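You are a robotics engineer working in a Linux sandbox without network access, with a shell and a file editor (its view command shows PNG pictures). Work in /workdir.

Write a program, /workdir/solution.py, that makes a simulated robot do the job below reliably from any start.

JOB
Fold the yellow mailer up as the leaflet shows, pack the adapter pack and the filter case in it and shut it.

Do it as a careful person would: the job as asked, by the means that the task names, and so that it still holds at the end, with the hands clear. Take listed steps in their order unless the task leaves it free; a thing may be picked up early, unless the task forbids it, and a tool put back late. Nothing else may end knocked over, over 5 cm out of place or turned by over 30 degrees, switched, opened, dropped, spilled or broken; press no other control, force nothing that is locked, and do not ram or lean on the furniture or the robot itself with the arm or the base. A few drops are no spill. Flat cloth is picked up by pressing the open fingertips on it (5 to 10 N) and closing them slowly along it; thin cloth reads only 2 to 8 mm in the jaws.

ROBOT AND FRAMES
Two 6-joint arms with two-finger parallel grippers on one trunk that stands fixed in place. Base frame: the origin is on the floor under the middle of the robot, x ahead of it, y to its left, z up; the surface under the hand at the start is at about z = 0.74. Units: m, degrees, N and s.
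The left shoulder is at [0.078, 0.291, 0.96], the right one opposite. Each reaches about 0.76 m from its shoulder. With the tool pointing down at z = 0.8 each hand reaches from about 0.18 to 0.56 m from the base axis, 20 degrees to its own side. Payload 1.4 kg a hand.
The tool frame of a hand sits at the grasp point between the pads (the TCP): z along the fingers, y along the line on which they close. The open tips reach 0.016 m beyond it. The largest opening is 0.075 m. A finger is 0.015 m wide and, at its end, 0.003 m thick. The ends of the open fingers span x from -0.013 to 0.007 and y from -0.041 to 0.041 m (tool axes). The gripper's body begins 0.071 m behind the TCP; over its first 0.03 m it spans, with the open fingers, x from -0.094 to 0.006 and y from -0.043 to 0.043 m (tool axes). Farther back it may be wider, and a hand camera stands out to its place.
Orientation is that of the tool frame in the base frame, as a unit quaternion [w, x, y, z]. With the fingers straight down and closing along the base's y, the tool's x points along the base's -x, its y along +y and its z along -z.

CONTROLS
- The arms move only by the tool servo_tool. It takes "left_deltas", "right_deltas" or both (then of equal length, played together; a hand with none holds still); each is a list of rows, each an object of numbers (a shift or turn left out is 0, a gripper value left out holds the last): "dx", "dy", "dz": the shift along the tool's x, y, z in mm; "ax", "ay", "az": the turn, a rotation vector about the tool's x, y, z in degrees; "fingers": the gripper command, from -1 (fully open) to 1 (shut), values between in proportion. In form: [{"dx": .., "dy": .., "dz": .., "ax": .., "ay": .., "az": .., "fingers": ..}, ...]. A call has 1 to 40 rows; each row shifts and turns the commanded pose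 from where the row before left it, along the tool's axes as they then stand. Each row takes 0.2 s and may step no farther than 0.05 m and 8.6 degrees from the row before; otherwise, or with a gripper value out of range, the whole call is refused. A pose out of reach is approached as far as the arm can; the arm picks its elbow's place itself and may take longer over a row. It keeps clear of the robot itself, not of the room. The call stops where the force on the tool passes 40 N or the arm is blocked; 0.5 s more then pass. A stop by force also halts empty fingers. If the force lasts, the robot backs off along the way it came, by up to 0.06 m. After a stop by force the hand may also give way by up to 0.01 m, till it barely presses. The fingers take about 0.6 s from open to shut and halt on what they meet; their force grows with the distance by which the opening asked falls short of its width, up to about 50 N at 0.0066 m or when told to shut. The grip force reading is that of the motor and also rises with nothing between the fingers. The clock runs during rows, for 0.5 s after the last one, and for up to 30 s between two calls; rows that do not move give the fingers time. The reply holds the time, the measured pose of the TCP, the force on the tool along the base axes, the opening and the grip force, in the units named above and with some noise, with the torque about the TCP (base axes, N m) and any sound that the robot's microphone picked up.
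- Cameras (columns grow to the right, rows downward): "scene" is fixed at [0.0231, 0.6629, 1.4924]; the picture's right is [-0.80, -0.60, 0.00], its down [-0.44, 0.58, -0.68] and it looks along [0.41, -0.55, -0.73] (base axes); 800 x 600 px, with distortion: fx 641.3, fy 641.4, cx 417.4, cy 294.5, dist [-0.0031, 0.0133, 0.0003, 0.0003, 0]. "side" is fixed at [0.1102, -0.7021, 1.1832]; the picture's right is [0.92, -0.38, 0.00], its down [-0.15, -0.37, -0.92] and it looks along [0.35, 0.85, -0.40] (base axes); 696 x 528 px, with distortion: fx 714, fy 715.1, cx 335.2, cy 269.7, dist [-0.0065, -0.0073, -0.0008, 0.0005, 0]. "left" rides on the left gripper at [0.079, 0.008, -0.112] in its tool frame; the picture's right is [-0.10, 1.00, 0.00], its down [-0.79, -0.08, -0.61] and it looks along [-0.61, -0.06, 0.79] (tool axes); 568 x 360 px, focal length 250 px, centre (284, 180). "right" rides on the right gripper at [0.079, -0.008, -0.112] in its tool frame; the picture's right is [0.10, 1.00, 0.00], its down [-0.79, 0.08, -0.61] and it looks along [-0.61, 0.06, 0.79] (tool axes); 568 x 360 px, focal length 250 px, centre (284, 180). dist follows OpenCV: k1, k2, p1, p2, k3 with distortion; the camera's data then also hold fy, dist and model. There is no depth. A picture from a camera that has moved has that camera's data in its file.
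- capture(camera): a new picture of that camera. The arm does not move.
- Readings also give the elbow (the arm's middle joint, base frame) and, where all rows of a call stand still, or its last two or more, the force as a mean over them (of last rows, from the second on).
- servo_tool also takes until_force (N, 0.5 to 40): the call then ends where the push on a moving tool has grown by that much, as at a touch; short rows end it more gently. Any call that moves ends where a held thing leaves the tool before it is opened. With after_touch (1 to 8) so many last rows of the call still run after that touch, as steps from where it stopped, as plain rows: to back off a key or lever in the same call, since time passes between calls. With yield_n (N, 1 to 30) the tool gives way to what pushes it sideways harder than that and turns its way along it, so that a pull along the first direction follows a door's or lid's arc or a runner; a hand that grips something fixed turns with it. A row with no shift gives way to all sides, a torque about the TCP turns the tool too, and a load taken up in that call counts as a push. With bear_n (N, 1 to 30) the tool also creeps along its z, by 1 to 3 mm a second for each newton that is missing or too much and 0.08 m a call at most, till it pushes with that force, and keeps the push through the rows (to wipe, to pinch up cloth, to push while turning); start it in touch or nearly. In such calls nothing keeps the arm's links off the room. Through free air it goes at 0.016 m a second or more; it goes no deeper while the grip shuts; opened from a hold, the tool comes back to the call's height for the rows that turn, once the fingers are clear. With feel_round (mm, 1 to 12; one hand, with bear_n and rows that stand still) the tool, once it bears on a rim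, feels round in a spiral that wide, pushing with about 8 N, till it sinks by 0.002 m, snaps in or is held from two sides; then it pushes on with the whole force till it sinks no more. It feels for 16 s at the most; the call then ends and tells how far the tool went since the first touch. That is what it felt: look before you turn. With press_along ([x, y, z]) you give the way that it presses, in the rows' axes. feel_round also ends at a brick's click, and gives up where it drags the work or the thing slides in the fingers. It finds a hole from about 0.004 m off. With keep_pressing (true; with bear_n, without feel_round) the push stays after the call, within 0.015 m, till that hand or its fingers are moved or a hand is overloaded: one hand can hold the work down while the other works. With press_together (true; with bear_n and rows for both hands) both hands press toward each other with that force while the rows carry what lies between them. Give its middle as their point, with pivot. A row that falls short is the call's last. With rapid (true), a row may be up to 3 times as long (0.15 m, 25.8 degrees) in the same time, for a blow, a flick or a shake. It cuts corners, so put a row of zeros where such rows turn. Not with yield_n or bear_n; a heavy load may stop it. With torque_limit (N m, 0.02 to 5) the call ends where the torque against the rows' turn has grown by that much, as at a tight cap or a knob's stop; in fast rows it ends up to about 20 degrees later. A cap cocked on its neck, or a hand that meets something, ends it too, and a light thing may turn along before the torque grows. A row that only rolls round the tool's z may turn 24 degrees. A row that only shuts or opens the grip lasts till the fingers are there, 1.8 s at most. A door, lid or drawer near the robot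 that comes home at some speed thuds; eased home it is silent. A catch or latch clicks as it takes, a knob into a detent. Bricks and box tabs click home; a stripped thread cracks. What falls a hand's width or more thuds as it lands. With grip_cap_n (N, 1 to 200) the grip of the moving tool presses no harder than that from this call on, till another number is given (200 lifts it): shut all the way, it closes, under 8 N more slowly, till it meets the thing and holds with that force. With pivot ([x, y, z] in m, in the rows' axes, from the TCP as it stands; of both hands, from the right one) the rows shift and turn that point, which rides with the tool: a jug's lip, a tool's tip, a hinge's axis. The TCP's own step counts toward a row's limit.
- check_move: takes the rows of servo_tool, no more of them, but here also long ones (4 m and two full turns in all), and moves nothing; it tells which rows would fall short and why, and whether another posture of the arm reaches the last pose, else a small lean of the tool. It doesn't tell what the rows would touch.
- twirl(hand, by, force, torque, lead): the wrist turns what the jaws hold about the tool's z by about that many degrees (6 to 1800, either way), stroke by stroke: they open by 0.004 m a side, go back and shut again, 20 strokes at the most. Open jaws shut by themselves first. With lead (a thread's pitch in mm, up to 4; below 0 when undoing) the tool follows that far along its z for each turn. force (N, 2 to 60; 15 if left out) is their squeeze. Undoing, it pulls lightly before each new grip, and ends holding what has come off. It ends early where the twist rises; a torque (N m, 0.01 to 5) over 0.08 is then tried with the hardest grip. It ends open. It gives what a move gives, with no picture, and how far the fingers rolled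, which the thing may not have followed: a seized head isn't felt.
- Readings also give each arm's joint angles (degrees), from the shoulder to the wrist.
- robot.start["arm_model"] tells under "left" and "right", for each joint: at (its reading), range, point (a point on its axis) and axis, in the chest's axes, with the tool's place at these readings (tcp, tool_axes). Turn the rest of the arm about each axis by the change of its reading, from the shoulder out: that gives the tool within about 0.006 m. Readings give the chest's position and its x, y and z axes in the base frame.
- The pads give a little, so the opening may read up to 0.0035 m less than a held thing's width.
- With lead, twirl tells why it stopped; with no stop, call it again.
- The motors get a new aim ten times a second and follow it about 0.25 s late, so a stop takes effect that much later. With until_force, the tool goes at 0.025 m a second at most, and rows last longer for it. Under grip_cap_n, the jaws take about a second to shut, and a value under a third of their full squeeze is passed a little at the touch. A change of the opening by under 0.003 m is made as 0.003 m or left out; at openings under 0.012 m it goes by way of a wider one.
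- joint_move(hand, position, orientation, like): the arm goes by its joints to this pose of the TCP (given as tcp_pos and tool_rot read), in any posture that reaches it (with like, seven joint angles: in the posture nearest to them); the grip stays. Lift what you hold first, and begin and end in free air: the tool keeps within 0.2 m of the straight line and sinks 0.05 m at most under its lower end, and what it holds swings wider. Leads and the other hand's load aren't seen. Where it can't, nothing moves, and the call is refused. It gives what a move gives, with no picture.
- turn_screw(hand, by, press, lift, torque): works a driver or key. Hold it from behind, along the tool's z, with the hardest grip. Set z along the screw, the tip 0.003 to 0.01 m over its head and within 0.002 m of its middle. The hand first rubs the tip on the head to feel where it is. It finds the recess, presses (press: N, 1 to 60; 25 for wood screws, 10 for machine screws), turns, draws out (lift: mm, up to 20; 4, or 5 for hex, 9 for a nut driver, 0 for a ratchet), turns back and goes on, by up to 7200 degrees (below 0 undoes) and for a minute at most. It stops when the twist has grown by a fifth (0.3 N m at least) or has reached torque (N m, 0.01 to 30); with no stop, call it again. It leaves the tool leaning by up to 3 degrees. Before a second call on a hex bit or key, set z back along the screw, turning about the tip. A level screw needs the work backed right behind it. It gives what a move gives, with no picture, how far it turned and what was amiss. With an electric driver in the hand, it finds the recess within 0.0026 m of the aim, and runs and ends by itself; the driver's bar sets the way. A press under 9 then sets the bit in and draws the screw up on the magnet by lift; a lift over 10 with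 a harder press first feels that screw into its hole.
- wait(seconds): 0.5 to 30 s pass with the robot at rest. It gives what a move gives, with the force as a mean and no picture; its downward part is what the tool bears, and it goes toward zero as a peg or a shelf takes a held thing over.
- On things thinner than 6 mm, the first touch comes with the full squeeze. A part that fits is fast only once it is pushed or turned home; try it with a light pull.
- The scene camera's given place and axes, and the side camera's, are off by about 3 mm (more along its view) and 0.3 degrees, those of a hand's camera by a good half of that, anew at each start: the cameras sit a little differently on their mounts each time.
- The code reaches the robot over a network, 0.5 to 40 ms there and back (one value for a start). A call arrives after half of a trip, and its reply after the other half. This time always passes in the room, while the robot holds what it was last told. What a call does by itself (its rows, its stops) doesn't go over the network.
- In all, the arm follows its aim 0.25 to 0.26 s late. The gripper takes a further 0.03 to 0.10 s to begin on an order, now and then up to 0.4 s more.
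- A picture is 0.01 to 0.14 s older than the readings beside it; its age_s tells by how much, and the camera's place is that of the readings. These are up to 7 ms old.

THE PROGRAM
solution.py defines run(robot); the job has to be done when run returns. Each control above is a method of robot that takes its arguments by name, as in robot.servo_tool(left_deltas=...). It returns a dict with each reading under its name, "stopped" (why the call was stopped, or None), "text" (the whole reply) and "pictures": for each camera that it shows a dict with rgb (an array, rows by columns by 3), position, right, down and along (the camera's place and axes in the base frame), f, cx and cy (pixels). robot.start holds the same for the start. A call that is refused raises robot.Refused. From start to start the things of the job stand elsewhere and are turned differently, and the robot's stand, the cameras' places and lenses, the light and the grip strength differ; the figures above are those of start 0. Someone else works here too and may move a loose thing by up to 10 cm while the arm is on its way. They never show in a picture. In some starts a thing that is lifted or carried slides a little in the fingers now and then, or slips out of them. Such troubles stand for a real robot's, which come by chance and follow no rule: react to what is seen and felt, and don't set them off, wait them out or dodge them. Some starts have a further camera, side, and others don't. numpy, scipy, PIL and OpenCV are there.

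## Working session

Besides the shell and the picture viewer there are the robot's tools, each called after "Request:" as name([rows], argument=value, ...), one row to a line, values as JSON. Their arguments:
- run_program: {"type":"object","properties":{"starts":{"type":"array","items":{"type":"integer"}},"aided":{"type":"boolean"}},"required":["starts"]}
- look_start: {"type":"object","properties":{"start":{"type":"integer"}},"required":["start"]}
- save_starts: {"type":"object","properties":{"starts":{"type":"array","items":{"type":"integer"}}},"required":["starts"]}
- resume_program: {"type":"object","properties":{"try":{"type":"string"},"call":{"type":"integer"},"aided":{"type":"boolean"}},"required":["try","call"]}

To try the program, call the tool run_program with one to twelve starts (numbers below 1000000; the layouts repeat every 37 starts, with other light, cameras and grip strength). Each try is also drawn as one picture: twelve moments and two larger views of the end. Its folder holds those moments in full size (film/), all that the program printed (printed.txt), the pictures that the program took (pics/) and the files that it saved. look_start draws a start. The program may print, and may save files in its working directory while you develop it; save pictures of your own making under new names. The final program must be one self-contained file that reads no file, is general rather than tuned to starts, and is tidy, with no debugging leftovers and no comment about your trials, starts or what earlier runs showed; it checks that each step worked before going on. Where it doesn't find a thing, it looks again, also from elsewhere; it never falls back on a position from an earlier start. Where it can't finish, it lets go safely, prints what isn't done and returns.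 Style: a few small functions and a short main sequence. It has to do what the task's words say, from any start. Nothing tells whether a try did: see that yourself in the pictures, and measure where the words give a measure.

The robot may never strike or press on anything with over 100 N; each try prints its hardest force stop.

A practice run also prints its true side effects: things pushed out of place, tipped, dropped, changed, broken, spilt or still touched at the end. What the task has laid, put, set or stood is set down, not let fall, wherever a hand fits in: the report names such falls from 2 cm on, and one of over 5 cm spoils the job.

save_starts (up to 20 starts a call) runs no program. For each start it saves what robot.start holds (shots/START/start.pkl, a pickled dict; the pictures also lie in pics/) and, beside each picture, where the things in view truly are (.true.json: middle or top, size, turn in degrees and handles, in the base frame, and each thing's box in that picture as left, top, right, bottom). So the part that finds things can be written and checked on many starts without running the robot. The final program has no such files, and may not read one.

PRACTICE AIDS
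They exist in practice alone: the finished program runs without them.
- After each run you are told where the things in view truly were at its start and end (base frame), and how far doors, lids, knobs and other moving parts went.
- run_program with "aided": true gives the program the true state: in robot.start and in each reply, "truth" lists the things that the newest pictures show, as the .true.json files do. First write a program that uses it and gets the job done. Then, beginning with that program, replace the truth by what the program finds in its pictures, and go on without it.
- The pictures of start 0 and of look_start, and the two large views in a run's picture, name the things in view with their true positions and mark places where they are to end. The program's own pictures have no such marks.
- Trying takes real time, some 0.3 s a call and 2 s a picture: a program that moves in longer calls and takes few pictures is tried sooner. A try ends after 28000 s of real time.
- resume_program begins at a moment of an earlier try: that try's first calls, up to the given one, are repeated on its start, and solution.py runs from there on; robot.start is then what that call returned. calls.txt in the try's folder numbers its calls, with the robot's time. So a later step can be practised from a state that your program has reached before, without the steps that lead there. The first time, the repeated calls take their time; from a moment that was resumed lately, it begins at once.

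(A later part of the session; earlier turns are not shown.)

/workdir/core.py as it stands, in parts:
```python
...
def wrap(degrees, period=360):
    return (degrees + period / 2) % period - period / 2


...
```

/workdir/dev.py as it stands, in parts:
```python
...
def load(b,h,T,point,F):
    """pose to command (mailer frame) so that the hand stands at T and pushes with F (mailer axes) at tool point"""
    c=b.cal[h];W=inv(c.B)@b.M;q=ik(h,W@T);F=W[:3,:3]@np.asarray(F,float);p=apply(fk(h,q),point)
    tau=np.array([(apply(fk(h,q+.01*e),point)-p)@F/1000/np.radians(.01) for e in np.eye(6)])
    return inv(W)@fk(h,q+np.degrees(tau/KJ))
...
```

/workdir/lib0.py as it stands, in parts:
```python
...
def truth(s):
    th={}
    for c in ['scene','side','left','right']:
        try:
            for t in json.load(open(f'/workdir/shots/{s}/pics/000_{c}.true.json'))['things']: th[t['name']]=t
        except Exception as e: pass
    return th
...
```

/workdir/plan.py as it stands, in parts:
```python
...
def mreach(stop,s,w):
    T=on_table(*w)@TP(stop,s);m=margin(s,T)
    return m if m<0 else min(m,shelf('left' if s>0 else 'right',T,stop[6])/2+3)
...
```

```bash
cd /workdir && cat > p16.py <<'E'
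from plan import *
for n in (4,6,8,9,12,14,27):
    g=lib0.truth(n)['adapter pack'];x,y=np.array(g['centre'][:2])*1000
    M=lambda yaw,p: round(min(mreach(at(0,0,z,0,p,0,75),-1,(x,y,yaw)) for z in (9,50)))
    print(n,x,y,[max((M(g['yaw']+k,p),wrap(g['yaw']+k)) for k in (90,270)) for p in (0,10,20,25,33)])
    print('    ',[M(a,33) for a in range(-120,121,20)])
print(pickle.load(open('caps.pkl','rb'))[1])
E
python p16.py; cat caps.py | head -60
```

```text
4 286.0 -217.0 [(33, -76.0), (30, 104.0), (30, 104.0), (26, 104.0), (19, 104.0)]
     [-34, -18, 1, 23, 4, -9, -9, -9, 2, 16, 24, 23, 1]
6 326.0 -53.0 [(37, -14.0), (26, -14.0), (17, -14.0), (13, -14.0), (8, -14.0)]
     [-50, -34, -17, 3, 24, 10, 5, 9, 22, 39, 44, 52, 32]
8 252.0 -227.0 [(15, -46.0), (6, -46.0), (-1, 134.0), (-4, -46.0), (-7, -46.0)]
     [-36, -20, -2, 8, -9, -9, -11, -10, -9, 5, 16, 19, 0]
9 305.0 -130.0 [(25, 3.0), (13, 3.0), (4, 3.0), (0, 3.0), (-6, 3.0)]
     [-44, -29, -11, 9, 14, 0, -6, -2, 11, 25, 31, 39, 20]
12 290.0 -295.0 [(21, -17.0), (9, -17.0), (0, -17.0), (-4, -17.0), (-9, -17.0)]
     [-19, -1, 21, 22, 6, -8, -9, -9, 4, 21, 24, 2, -17]
14 251.0 -255.0 [(7, -10.0), (-2, -10.0), (-13, -10.0), (-17, -10.0), (-11, -10.0)]
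     [-30, -14, 5, 7, -9, -9, -11, -9, -9, 4, 18, 12, -8]
27 314.0 -300.0 [(38, -87.0), (34, -87.0), (27, -87.0), (23, -87.0), (16, -87.0)]
     [-17, 2, 24, 27, 18, 4, -1, 3, 16, 27, 24, 2, -17]
[162.2 801.8 870.4]
import pickle,re
from kin import *
from scipy.optimize import least_squares

# link, a(3), b(3), r, finger flag
C0=[(1,0,0,20,0,0,250,40,0),(2,0,0,0,40,0,60,42,0),(2,40,0,60,235,0,60,30,0),(3,0,-10,0,0,10,0,32,0),(3,10,0,10,60,0,55,28,0),(3,74,0,45,74,0,65,28,0),(4,0,0,0,30,0,0,29,0),(5,30,0,0,70,0,0,29,0),
 (6,-82,-30,-92,-82,30,-92,15,0),(6,-8,-32,-82,-8,32,-82,12,0),(6,-15,0,-118,70,0,-114,7,0),(6,79,0,-112,79,1,-112,18,0),
 (6,-3,2,12,-3,8,-60,5,1),(6,-3,-2,12,-3,-8,-60,5,-1),(6,-6,2,10,-50,8,-55,5,1),(6,-6,-2,10,-50,-8,-55,5,-1),(6,-50,8,-55,-90,8,-66,7,1),(6,-50,-8,-55,-90,-8,-66,7,-1)]
C0=np.array(C0,float)
def segdist(a,b,c,d):
    u=b-a;v=d-c;w=a-c
    A=(u*u).sum(-1)+1e-9;B=(u*v).sum(-1);C=(v*v).sum(-1)+1e-9;D=(u*w).sum(-1);E=(v*w).sum(-1)
    s=np.clip((B*E-C*D)/(A*C-B*B+1e-9),0,1);t=np.clip((B*s+E)/C,0,1);s=np.clip((B*t-D)/A,0,1)
    return np.linalg.norm(w+s[...,None]*u-t[...,None]*v,axis=-1)
def place(ch,g,C):
    T=ch[:,C[:,0].astype(int)];sh=np.zeros((len(ch),len(C),3));sh[...,1]=C[:,8]*(1-g[:,None])/2*37.5
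    f=lambda p:np.einsum('nkij,nkj->nki',T[...,:3,:3],p+sh)+T[...,:3,3]
    return f(C[:,1:4]),f(C[:,4:7])
if __name__=='__main__':
    o=pickle.load(open('runs/013_start34/keep.pkl','rb'));S=[]
    for e in o:
        m=re.search(r'\(row (\d+): ([^;]*); short by ([\d.]+)',e['t']);P=e['P'];other=np.array(chain('right',ik('right',e['oread'])))
        def add(T,kind,edge): S.append((np.array(chain('left',ik('left',T))),other,e['gl'],e['gr'],kind,edge))
        if not m:
            for k in (15,25,32,39): add(P[k],0,0)
        elif int(m.group(1))>1 and 'meet' in m.group(2):
            k=int(m.group(1))-1;st=np.linalg.norm(P[1][:3,3]-P[0][:3,3])
            add(blend(P[k],P[k-1],min(1,float(m.group(3))*1000/st)*.5+.2),0 if 'other' in m.group(2) else 1,1)
    L=np.array([s[0] for s in S]);R=np.array([s[1] for s in S]);gl,gr,kind,edge=[np.array([s[i] for s in S]) for i in (2,3,4,5)]
    def dist(C,sh):
        a,b=place(L,gl,C);c,d=place(R,gr,C)
        D=segdist(a[:,:,None],b[:,:,None],c[:,None],d[:,None])-C[:,7][:,None]-C[:,7]
        t=np.linspace(0,1,9)[:,None];p=a[:,2:,None]+t*(b-a)[:,2:,None]
        dx=p[...,0]-sh[0];dz=np.maximum(p[...,2]-sh[2],sh[1]-p[...,2])
        B=(np.hypot(np.maximum(dx,0),np.maximum(dz,0))+np.minimum(np.maximum(dx,dz),0)).min(-1)-C[2:,7]
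        return D,B
    def unpack(v):
        C=C0.copy();C[:12,1:8]+=v[:84].reshape(12,7);f=v[84:105].reshape(3,7);C[12::2,1:8]+=f;C[13::2,1:8]+=f*[1,-1,1,1,-1,1,1]
        return C,np.array([135,840,895])+v[105:108]
    def res(v):
        D,B=dist(*unpack(v));d=np.where(kind==0,D.min((1,2)),B.min(1))
        return np.r_[np.where(edge==1,d,np.minimum(d,0))/3,v[:105]/8,v[105:]/30]
    print(np.percentile(res(np.zeros(108))[:len(S)][(edge==1)&(kind==0)]*3,[0,10,30,50,70,90,100]))
    r=least_squares(res,np.zeros(108),loss='soft_l1',max_nfev=60);C,sh=unpack(r.x);print(C,sh)
    e=r.fun[:len(S)]*3
    for k in (0,1): print(np.percentile(e[(edge==1)&(kind==k)],[0,5,30,50,70,95,100]))
    print(np.sort(e[edge==0])[:8])
    D,B=dist(C,sh);import collections
    print(collections.Counter([int(i) for n in np.where((edge==1)&(kind==0))[0] for i in np.unravel_index(D[n].argmin(),D[n].shape)]))
    pickle.dump((C,sh),open('caps.pkl','wb'))
```

```bash
cd /workdir && ls && wc -l core.py lab.py solution.py && cat core.py
```

```text
__pycache__
blank0.py
cal1.pkl
cal1.py
cal2.py
cal3.py
cal34.pkl
cal4.py
caps.pkl
caps.py
core.py
dev.py
dry.py
geo.py
gv.py
kin.py
lab.py
lib0.py
marks.pkl
old
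p1.py
p10.py
p11.py
p12.py
p13.py
p14.py
p15.py
p16.py
p2.py
p3.py
p4.py
p5.py
p6.py
p7.py
p8.py
p9.py
pics
plan.py
runs
shots
sight34.pkl
solution.py
sp.npy
start0
state.pkl
stiff.py
t1.py
t2.py
tab.py
top.py
v
  512 core.py
  171 lab.py
  138 solution.py
  821 total
import re

import cv2
import numpy as np
from scipy.ndimage import map_coordinates
from scipy.optimize import least_squares

X, Y, Z = np.eye(3)
TABLE = 740.0
CARD = 2.6


class Failed(Exception):
    """A step that did not work."""


# ---------------------------------------------------------------- geometry

def turn(axis, degrees):
    return cv2.Rodrigues(np.radians(np.asarray(axis, float) * degrees))[0]


def rotvec(R):
    return np.degrees(cv2.Rodrigues(R)[0].ravel())


def pose(p=(0, 0, 0), R=np.eye(3)):
    T = np.eye(4)
    T[:3, :3], T[:3, 3] = R, p
    return T


def inv(T):
    return pose(-T[:3, :3].T @ T[:3, 3], T[:3, :3].T)


def apply(T, points):
    return np.asarray(points, float) @ T[:3, :3].T + T[:3, 3]


def shift(v):
    """The pose for a shift and a rotation vector."""
    return pose(v[:3], turn(v[3:], 1))


def unshift(T):
    return np.r_[T[:3, 3], rotvec(T[:3, :3])]


def on_table(x, y, yaw):
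    return pose((x, y, TABLE), turn(Z, yaw))


def place_of(T):
    return np.array([T[0, 3], T[1, 3], np.degrees(np.arctan2(T[1, 0], T[0, 0]))])


def wrap(degrees, period=360):
    return (degrees + period / 2) % period - period / 2


# ---------------------------------------------------------------- the blank
# Mailer frame: origin under the middle of the floor, x towards the lid, y to the left.

def whole(half):
    return half + [(x, -y) for x, y in half[::-1]]


def cut_panels():
    """name: (parent, a point on the crease, way out from the crease, outline)"""
    ear = [(59, 85), (59, 133), (63, 137.7), (99.5, 137.7), (113.8, 113), (115.5, 85)]
    panels = {
        'floor': (None, None, None, whole([(-56.5, 88.2), (56.5, 88.2)])),
        'front wall': ('floor', (-56.5, 0), -X,
                       whole([(-106.5, 1), (-109.7, 7.8), (-117.6, 11), (-117.6, 85), (-56.5, 85)])),
        'back wall': ('floor', (56.5, 0), X, whole([(56.5, 85), (117.5, 85)])),
        'lid': ('back wall', (117.5, 0), X, whole([(117.5, 77.3), (227.3, 77.3)])),
        'tuck flap': ('lid', (227.3, 0), X,
                      whole([(227.3, 72.7), (262, 72.6), (272.5, 69.2), (279, 62.7), (282.1, 53)]))}
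    for side, s in (('left', 1), ('right', -1)):
        for name, parent, crease, outline in (
                ('front ear', 'front wall', 85, [(-x, y) for x, y in ear]),
                ('back ear', 'back wall', 85, ear),
                ('outer wall', 'floor', 88.2, [(-57.5, 88.2), (-57.5, 149.3), (57.5, 149.3), (57.5, 88.2)]),
                ('wall top', f'{side} outer wall', 149.3, [(-54, 149.3), (-53.8, 156.2), (53.8, 156.2), (54, 149.3)]),
                ('inner wall', f'{side} wall top', 156.2, [(-53.8, 156.2), (-51, 215.9), (51, 215.9), (53.8, 156.2)]),
                ('lid wing', 'lid', 77.3, [(119.5, 77.3), (122.5, 88.5), (128, 98.3), (138.7, 110.2), (152.4, 120.4),
                                           (168, 129.3), (202.5, 129.3), (220.7, 77.3)])):
            panels[f'{side} {name}'] = (parent, (0, s * crease), s * Y, [(x, s * y) for x, y in outline])
    return panels


PANELS = cut_panels()
NAMES = list(PANELS)
CORNER = np.array([125, 225])


def flat_map():
    """The panel at each place of the flat blank, in half millimetres; -1 beside it."""
    labels = np.full((900, 820), -1, np.int8)
    for i, (_, _, _, outline) in enumerate(PANELS.values()):
        cv2.fillPoly(labels, [np.round((outline + CORNER) * 32).astype(np.int32)], i, shift=4)
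    return labels


LABELS = flat_map()


def panel_at(points):
    u, v = np.round((points[:, :2] + CORNER) * 2).astype(int).T
    return LABELS[v.clip(0, 899), u.clip(0, 819)]


def rim_points():
    """Points round each panel: panel, place, outward normal, and whether the card is cut there."""
    rows = []
    for i, (_, _, _, outline) in enumerate(PANELS.values()):
        P = np.c_[outline, np.zeros(len(outline))]
        Q = np.roll(P, -1, 0)
        sense = np.sign(np.cross(P, Q)[:, 2].sum())
        for a, b in zip(P, Q):
            length = np.linalg.norm(b - a)
            normal = sense * np.cross(b - a, Z) / length
            rows += [(i, *(a + (b - a) * t / length), *normal) for t in np.arange(3, length - 2.9, 4)]
    rows = np.array(rows)
    place, normal = rows[:, 1:4], rows[:, 4:]
    return rows[:, 0].astype(int), place, normal, panel_at(place + 0.8 * normal) < 0


OWNER, RIM, NORMAL, CUT = rim_points()


def panel_poses(fold):
    """Each panel's pose in the mailer frame; its own z = 0 is the middle of the card."""
    poses = {'floor': pose((0, 0, CARD / 2))}
    for name in NAMES[1:]:
        parent, point, way, _ = PANELS[name]
        R, p = turn((way[1], -way[0], 0), fold[name]), np.r_[point, 0]
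        poses[name] = poses[parent] @ pose(p - R @ p, R)
    return np.array(list(poses.values()))


class Mailer:
    """Where the mailer lies and how far each crease is folded."""

    def __init__(self, frame, fold=None):
        self.frame = frame
        self.fold = dict(fold or dict.fromkeys(NAMES[1:], 0.0))


# ---------------------------------------------------------------- pictures

class Picture:
    def __init__(self, data):
        self.data = data
        axes = np.array([data['right'], data['down'], data['along']], float).T
        self.pose = pose(np.array(data['position']) * 1000, turn(rotvec(axes), 1))
        self.rgb = cv2.GaussianBlur(np.asarray(data['rgb'], np.float32), (0, 0), 0.6)
        r, g, b = cv2.split(self.rgb)
        self.chroma = (r + g) / 2 - b
        self.yellow = 2 * (np.minimum(r, 1.25 * g) - b) / (r + g + 20)

    def project(self, points):
        """Pixels of points given in the camera's frame."""
        d = self.data
        x, y = np.moveaxis(points[..., :2] / np.maximum(points[..., 2:], 1), -1, 0)
        k1, k2, p1, p2, k3 = d.get('dist', [0] * 5)
        r = np.minimum(x * x + y * y, 2)
        g = 1 + k1 * r + k2 * r ** 2 + k3 * r ** 3
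        x, y = x * g + 2 * p1 * x * y + p2 * (r + 2 * x * x), y * g + p1 * (r + 2 * y * y) + 2 * p2 * x * y
        return np.stack([d['cx'] - 0.5 + d['f'] * x, d['cy'] - 0.5 + d.get('fy', d['f']) * y], -1)

    def pixels(self, points):
        return self.project(apply(inv(self.pose), points))


def sample(image, pixels, outside=np.nan):
    return map_coordinates(image, [pixels[..., 1], pixels[..., 0]], order=1, cval=outside)


def card_on_ray(poses, eye, points, skip):
    """How far along each ray from the eye (1 at its point) the nearest panel other than skip lies."""
    nearest = np.full(len(points), np.inf)
    for i, T in enumerate(poses):
        a, b = apply(inv(T), eye), apply(inv(T), points)
        t = a[2] / (a[2] - b[:, 2] + 1e-9)
        hit = (t > 0) & (t < 9) & (skip != i) & (panel_at(a + t.clip(0, 9)[:, None] * (b - a)) == i)
        nearest[hit] = np.minimum(nearest[hit], t[hit])
    return nearest


def carry(poses, owner, points):
    return np.einsum('nij,nj->ni', poses[owner, :3, :3], points) + poses[owner, :3, 3]


def expected_edges(picture, mailer):
    """The rim points where the yellow should end in this picture: index, place, pixel and normal."""
    poses = inv(picture.pose) @ mailer.frame @ panel_poses(mailer.fold)
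    facing = -np.sign((poses[:, :3, 2] * poses[:, :3, 3]).sum(1))[OWNER, None] * Z * CARD / 2
    points = carry(poses, OWNER, RIM + facing)
    pixel = picture.project(points)

    def seen_step(step):
        return picture.project(carry(poses, OWNER, RIM + facing + step)) - pixel

    normal = seen_step(np.cross(NORMAL, Z)) @ [[0, 1], [-1, 0]]
    normal /= np.linalg.norm(normal, axis=1)[:, None] + 1e-9
    spread = (seen_step(NORMAL) * normal).sum(1)
    normal *= np.sign(spread)[:, None]
    eye = np.zeros(3)
    beyond = points + np.c_[normal, 0 * spread] * points[:, 2:] * 3 / picture.data['f']
    bare = card_on_ray(poses, eye, beyond, OWNER) == np.inf
    dark_cut = CUT & ((seen_step(-2 * facing) * normal).sum(1) > 1)
    shown = card_on_ray(poses, eye, points, OWNER) > 0.98
    ok = shown & (bare | dark_cut) & (np.abs(spread) > 0.1) & (points[:, 2] > 40)
    ok &= np.isfinite(sample(picture.yellow, pixel))
    return np.flatnonzero(ok), (RIM + facing)[ok], pixel[ok], normal[ok]


def nearest_edges(picture, pixel, normal, reach):
    """How far along each normal the yellow really ends; nan where it doesn't within reach."""
    steps = np.arange(-reach - 3, reach + 3.1, 0.5)
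    line = pixel[:, None] + steps[:, None] * normal[:, None]
    chroma, yellow = sample(picture.chroma, line), sample(picture.yellow, line)
    drop = np.nan_to_num(chroma[:, 3:-7] - chroma[:, 7:-3])
    strong = (drop > 0.25 * np.maximum(chroma[:, :-10], 20)) & (yellow[:, :-10] > 0.55)
    peak = strong[:, 1:-1] & (drop[:, 1:-1] >= drop[:, :-2]) & (drop[:, 1:-1] > drop[:, 2:])
    k = np.argmax(peak * (reach + 1 - np.abs(steps[6:-6])), 1)
    a, b, c = (drop[np.arange(len(k)), k + j] for j in range(3))
    offset = steps[k + 6] + 0.25 * (a - c) / (a - 2 * b + c - 1e-6)
    return np.where(peak.any(1), offset, np.nan)


def fit(pictures, mailer, slack, loose, reaches=(20, 14, 9, 6, 4, 2, 2)):
    """Fit the mailer to the edges in the pictures. slack: the doubt in its pose, loose: that in
    the named creases. Gives the fitted mailer and the share of its expected edges that were found."""
    doubt = np.r_[slack, list(loose.values())]

    def varied(v):
        fold = {name: mailer.fold[name] + a for name, a in zip(loose, v[6:])}
        return Mailer(mailer.frame @ shift(v[:6]), {**mailer.fold, **fold})

    def misfit(v):
        m = varied(v)
        poses = m.frame @ panel_poses(m.fold)
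        return np.concatenate([((p.pixels(carry(poses, OWNER[i], rim)) - target) * normal).sum(1)
                               for p, i, rim, target, normal in matches])

    v = np.zeros(len(doubt))
    for reach in reaches:
        matches, expected = [], 1
        for picture in pictures:
            i, rim, pixel, normal = expected_edges(picture, varied(v))
            offset = nearest_edges(picture, pixel, normal, reach)
            ok = np.isfinite(offset)
            matches.append((picture, i[ok], rim[ok], (pixel + offset[:, None] * normal)[ok], normal[ok]))
            expected += len(i)
        error = misfit(v)
        J = np.array([(misfit(v + 0.01 * e) - error) / 0.01 for e in np.eye(len(v))]).T
        step, scale = np.zeros(len(v)), reach / 4
        for _ in range(6):
            weight = 0.1 / (scale ** 2 + (error + J @ step) ** 2)
            step = -np.linalg.solve(J.T * weight @ J + np.diag(doubt ** -2.0), J.T * weight @ error + v / doubt ** 2)
        v = v + step
    return varied(v), (np.abs(misfit(v)) < 1).sum() / expected


# ---------------------------------------------------------------- the arms

DOWN = np.diag([-1.0, 1, -1])
FLANGE = pose((166.3, 0, -44), np.array([[0, 0, 1.0], [0, 1, 0], [-1, 0, 0]]))
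TIP = np.array([3.0, 0, 15])
LIMITS = np.array([[-148, 173], [-88, 118], [14, 175], [-88, 88], [2, 178], [-118, 118]])
STIFFNESS = np.array([350, 420, 160, 21, 21, 14.0])
OPEN = 75.0


def forward(s, q):
    """The tool's pose for the joint angles of the left (s = 1) or right (s = -1) arm."""
    T = np.eye(4)
    for p, axis, angle in (((60, 300 * s, 960), -s * Z, q[0]), ((20, 0, 0), Y, q[1]), ((0, 0, 264), Y, q[2] - 90),
                           ((245, 0, 60), Y, q[3]), ((74, 0, 0), s * Z, q[4] - 90), ((0, 0, 0), -s * X, q[5])):
        T = T @ pose(p, turn(axis, angle))
    return T @ FLANGE


def joints(s, T):
    wrist = T @ inv(FLANGE)
    x, y, z = wrist[:3, 3] - (60, 300 * s, 960)
    swing = np.degrees(np.arctan2(y, x))
    R = turn(Z, -swing) @ wrist[:3, :3]
    aside = np.degrees(np.arcsin(np.clip(R[1, 0], -1, 1)))
    dip = wrap(np.degrees(np.arctan2(-R[2, 0], R[0, 0])) - 90) + 90
    R = (turn(Y, dip) @ turn(Z, aside)).T @ R
    r = np.hypot(x, y) - 20 - 74 * np.cos(np.radians(dip))
    h = z + 74 * np.sin(np.radians(dip))
    d, upper, fore = np.hypot(r, h), 264, np.hypot(245, 60)
    if not 20 < d < upper + fore:
        raise Failed('a place is out of reach')
    shoulder = 90 - np.degrees(np.arctan2(h, r) + np.arccos((upper ** 2 + d * d - fore ** 2) / (2 * upper * d)))
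    elbow = 180 - np.degrees(np.arccos((upper ** 2 + fore ** 2 - d * d) / (2 * upper * fore)) - np.arctan2(60, 245))
    return np.array([-s * swing, shoulder, elbow, dip - shoulder - elbow + 90, 90 + s * aside,
                     -s * np.degrees(np.arctan2(R[2, 1], R[1, 1]))])


def at(x, y, z, yaw=0, pitch=0, roll=0, gap=0, finger=0, push=0, fx=0, fy=0):
    """A stop of the left hand; the right hand takes its mirror image. The fingertips are at x, y, z:
    the middle between them, or the tip on the tool's +y (finger = 1) or -y (finger = -1) side.
    At yaw 0 the jaws close along y and the camera is on the -x side. pitch lowers the camera's side,
    roll lowers the -y side. gap is the opening, push the force downward, fx and fy that along x and y."""
    return np.array([x, y, z, yaw, pitch, roll, gap, finger, push, fx, fy], float)


def tool_pose(stop):
    R = turn(Z, stop[3]) @ turn(Y, -stop[4]) @ turn(X, stop[5]) @ DOWN
    return pose(stop[:3] - R @ (TIP + stop[7] * stop[6] / 2 * Y), R)


def stop_of(T, gap, finger):
    R = T[:3, :3] @ DOWN
    angles = np.degrees([np.arctan2(R[1, 0], R[0, 0]), np.arcsin(R[2, 0]), np.arctan2(R[2, 1], R[2, 2])])
    return at(*apply(T, TIP + finger * gap / 2 * Y), *angles, gap, finger)


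class Hand:
    """One arm: what it was last told, and how its true poses differ from its readings."""
    DOUBT = np.array([1, 1, 1, 3, 3, 3, 15, 15, 15, 1, 1, 1, 1.5, 1.5, 1.5, 0.2, 0.2, 0.2])

    def __init__(self, name, reply):
        self.name, self.s = name, 1 if name == 'left' else -1
        self.mirror = np.array([1, self.s, 1, self.s, 1, self.s, 1, self.s, 1, 1, self.s])
        self.set_errors(np.zeros(18))
        self.told = self.aim = self.reading(reply)
        self.gap = min(OPEN, reply[name + '_gripper_width'] * 1000)

    def set_errors(self, errors):
        """Six joint offsets, the shift of the arm's foot and that of the camera."""
        foot = pose((60, 300 * self.s, 900))
        self.errors, self.foot, self.mount = errors, foot @ shift(errors[6:12]) @ inv(foot), shift(errors[12:])

    def reading(self, reply):
        w, *v = reply[self.name + '_tool_rot']
        sine = np.linalg.norm(v)
        return pose(np.array(reply[self.name + '_tcp_pos']) * 1000,
                    turn(np.array(v) / sine, 2 * np.degrees(np.arctan2(sine, w))))

    def true(self, reading):
        return self.foot @ forward(self.s, joints(self.s, reading) + self.errors[:6])

    def order(self, frame, stop):
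        """What to tell the arm so that it comes to this stop and pushes as asked."""
        q = joints(self.s, inv(self.foot) @ frame @ tool_pose(stop))
        if stop[8:].any():
            tip = TIP + stop[7] * stop[6] / 2 * Y
            moved = np.array([apply(forward(self.s, q + 0.01 * e), tip) for e in np.eye(6)])
            levers = (moved - apply(forward(self.s, q), tip)) / np.radians(0.01) / 1000
            q = q + np.degrees(levers @ frame[:3, :3] @ (stop[9], stop[10], -stop[8]) / STIFFNESS)
        return forward(self.s, q - self.errors[:6])

    def path(self, frame, stops, speed):
        """Orders, one for each row, that lead through the stops."""
        stops = np.atleast_2d(stops) * self.mirror
        here = stop_of(inv(frame) @ self.true(self.told), self.gap, stops[0, 7])
        rows = []
        for there in stops:
            here[3] = there[3] + wrap(here[3] - there[3])
            line = np.linspace(here, there, 9)
            orders = [self.order(frame, stop) for stop in line]
            steps = np.array([unshift(inv(a) @ b) for a, b in zip(orders, orders[1:])])
            seconds = 8 * max(np.linalg.norm(steps[:, :3], axis=1).max() / speed,
                              np.linalg.norm(steps[:, 3:], axis=1).max() / 41, abs(there[6] - here[6]) / 800)
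            line = np.linspace(here, there, 2 + int(seconds / 0.2))[1:]
            rows += [(self.order(frame, stop), stop[6]) for stop in line]
            here = there.copy()
        return rows

    def row(self, order, gap):
        step = unshift(inv(self.told) @ order)
        step = np.round(step / max(1, np.linalg.norm(step[:3]) / 49.5, np.linalg.norm(step[3:]) / 8.55), 2)
        self.told, self.aim, self.gap = self.told @ shift(step), order, gap
        values = np.r_[step, np.clip(1 - 2 * gap / OPEN, -1, 1)]
        return dict(zip(('dx', 'dy', 'dz', 'ax', 'ay', 'az', 'fingers'), values.tolist()))


class Cell:
    """The robot and what is known of the things before it."""

    def __init__(self, robot):
        self.robot, self.reply = robot, robot.start
        self.left, self.right = Hand('left', self.reply), Hand('right', self.reply)
        self.mailer = Mailer(on_table(0, 0, 0))

    def other(self, hand):
        return self.right if hand is self.left else self.left

    def park(self, hand):
        """The stop at which the hand is out of the other's way."""
        side = on_table(340, hand.s * 330 + 0.8 * self.mailer.frame[1, 3], 0)
        return stop_of(inv(self.mailer.frame) @ side @ tool_pose(at(0, 0, 200) * hand.mirror), 0, 0) * hand.mirror

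    def move(self, plans, speed=240, frame=None, may_slip=False, **options):
        """Lead each hand through its stops, given in the mailer frame unless another is named."""
        frame = self.mailer.frame if frame is None else frame
        paths = {hand: hand.path(frame, stops, speed) for hand, stops in plans.items()}
        while any(paths.values()):
            count = min(40, max(map(len, paths.values())))
            rows = {hand.name + '_deltas': [hand.row(*(path[i] if i < len(path) else (hand.aim, hand.gap)))
                                            for i in range(count)] for hand, path in paths.items()}
            self.reply = self.robot.servo_tool(**rows, **options)
            stopped = self.reply['stopped']
            if stopped:
                for hand in (self.left, self.right):
                    hand.told = hand.reading(self.reply)
                if not (may_slip and 'left the tool' in stopped):
                    raise Failed(f'the arm stopped: {stopped}')
                count = int(re.search(r'row (\d+)', stopped)[1])
                paths = {hand: paths.get(hand, [])[count:] + [(hand.aim, hand.gap)] for hand in (self.left, self.right)}
            else:
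                paths = {hand: path[count:] for hand, path in paths.items()}

    def tip(self, hand, finger=0):
        """Where the hand's fingertips are, in the terms of its stops."""
        T = inv(self.mailer.frame) @ hand.true(hand.reading(self.reply))
        return stop_of(T, self.reply[hand.name + '_gripper_width'] * 1000, finger * hand.s) * hand.mirror

    def look(self, hand):
        """A picture from the hand's camera, with the camera's true pose."""
        picture = Picture(self.robot.capture(camera=hand.name)['pictures'][hand.name])
        picture.reading = hand.reading(self.reply)
        picture.on_tool = inv(picture.reading) @ picture.pose
        picture.pose = hand.true(picture.reading) @ hand.mount @ picture.on_tool
        return picture


def solve_errors(sightings, frame):
    """Both arms' errors and the blank's place, from its poses as the hand cameras saw them."""
    hands = list(sightings)

    def misfit(v):
        rest = [v[:3] / 20]
        blank = frame @ pose((v[0], v[1], 0), turn(Z, v[2]))
        for hand, errors in zip(hands, v[3:].reshape(-1, 18)):
            hand.set_errors(errors)
            rest.append(errors / Hand.DOUBT)
            for reading, seen in sightings[hand]:
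                rest.append(unshift(inv(blank) @ hand.true(reading) @ hand.mount @ seen) / [.4, .4, .4, .1, .1, .1])
        return np.concatenate(rest)

    best = least_squares(misfit, np.zeros(3 + 18 * len(hands)), method='lm').x
    return np.abs(misfit(best)).max(), frame @ pose((best[0], best[1], 0), turn(Z, best[2]))


# ---------------------------------------------------------------- steps

VIEWS = [at(-10, 130, 110, 0, 15, -45), at(-60, 60, 130, -20, 30, -20), at(-60, 90, 130, -70, 30, 25),
         at(-30, 100, 130, -80, 40, -5), at(-50, 90, 130, -30, 15, -20)]


def settle(stop):
    return [stop] * 3


def calibrate(cell):
    """Look at the flat blank from several sides with each hand and work out the arms' errors."""
    sightings = {}
    for hand in (cell.left, cell.right):
        cell.move({cell.other(hand): [cell.park(cell.other(hand))]})
        sightings[hand] = []
        for view in VIEWS:
            cell.move({hand: settle(view)})
            picture = cell.look(hand)
            seen, share = fit([picture], cell.mailer, [20, 20, 20, 4, 4, 4], {}, (36, 28, 20, 14, 9, 6, 4, 2, 2))
            print(hand.name, round(share, 2), unshift(inv(cell.mailer.frame) @ seen.frame))
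            if share > 0.5:
                sightings[hand].append((picture.reading, picture.on_tool @ inv(picture.pose) @ seen.frame))
    worst, cell.mailer.frame = solve_errors(sightings, cell.mailer.frame)
    print('worst', worst, place_of(cell.mailer.frame))


def changed(stop, **values):
    names = 'x y z yaw pitch roll gap finger push fx fy'.split()
    return np.array([values.get(name, old) for name, old in zip(names, stop)], float)


def above(stop, height):
    return changed(stop, z=stop[2] + height, push=0, fx=0, fy=0)


def press(cell, hand, stop, height=40):
    """Come down on a place and push on it."""
    cell.move({hand: [above(stop, height), above(stop, 8)]})
    cell.move({hand: [above(stop, 0), above(stop, 0), stop, stop]}, speed=50)


def arc(crease, radius, degrees, sense=1):
    """Across and up of a point that swings about a crease."""
    return crease + sense * radius * np.cos(np.radians(degrees)), CARD / 2 + radius * np.sin(np.radians(degrees))




def way(degrees):
    return np.array([np.cos(np.radians(degrees)), np.sin(np.radians(degrees))])


def survey(cell, loose, view=at(-70, 130, 150, -40, 35, -15)):
    """Look at the mailer with both hands and fit its place and the named creases."""
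    cell.move({cell.left: settle(view), cell.right: settle(view)})
    pictures = [cell.look(cell.left), cell.look(cell.right)]
    mailer, share = fit(pictures, cell.mailer, [15, 15, 1, 0.5, 0.5, 5], loose)
    cell.mailer = Mailer(on_table(*place_of(mailer.frame)), mailer.fold)
    return share
```

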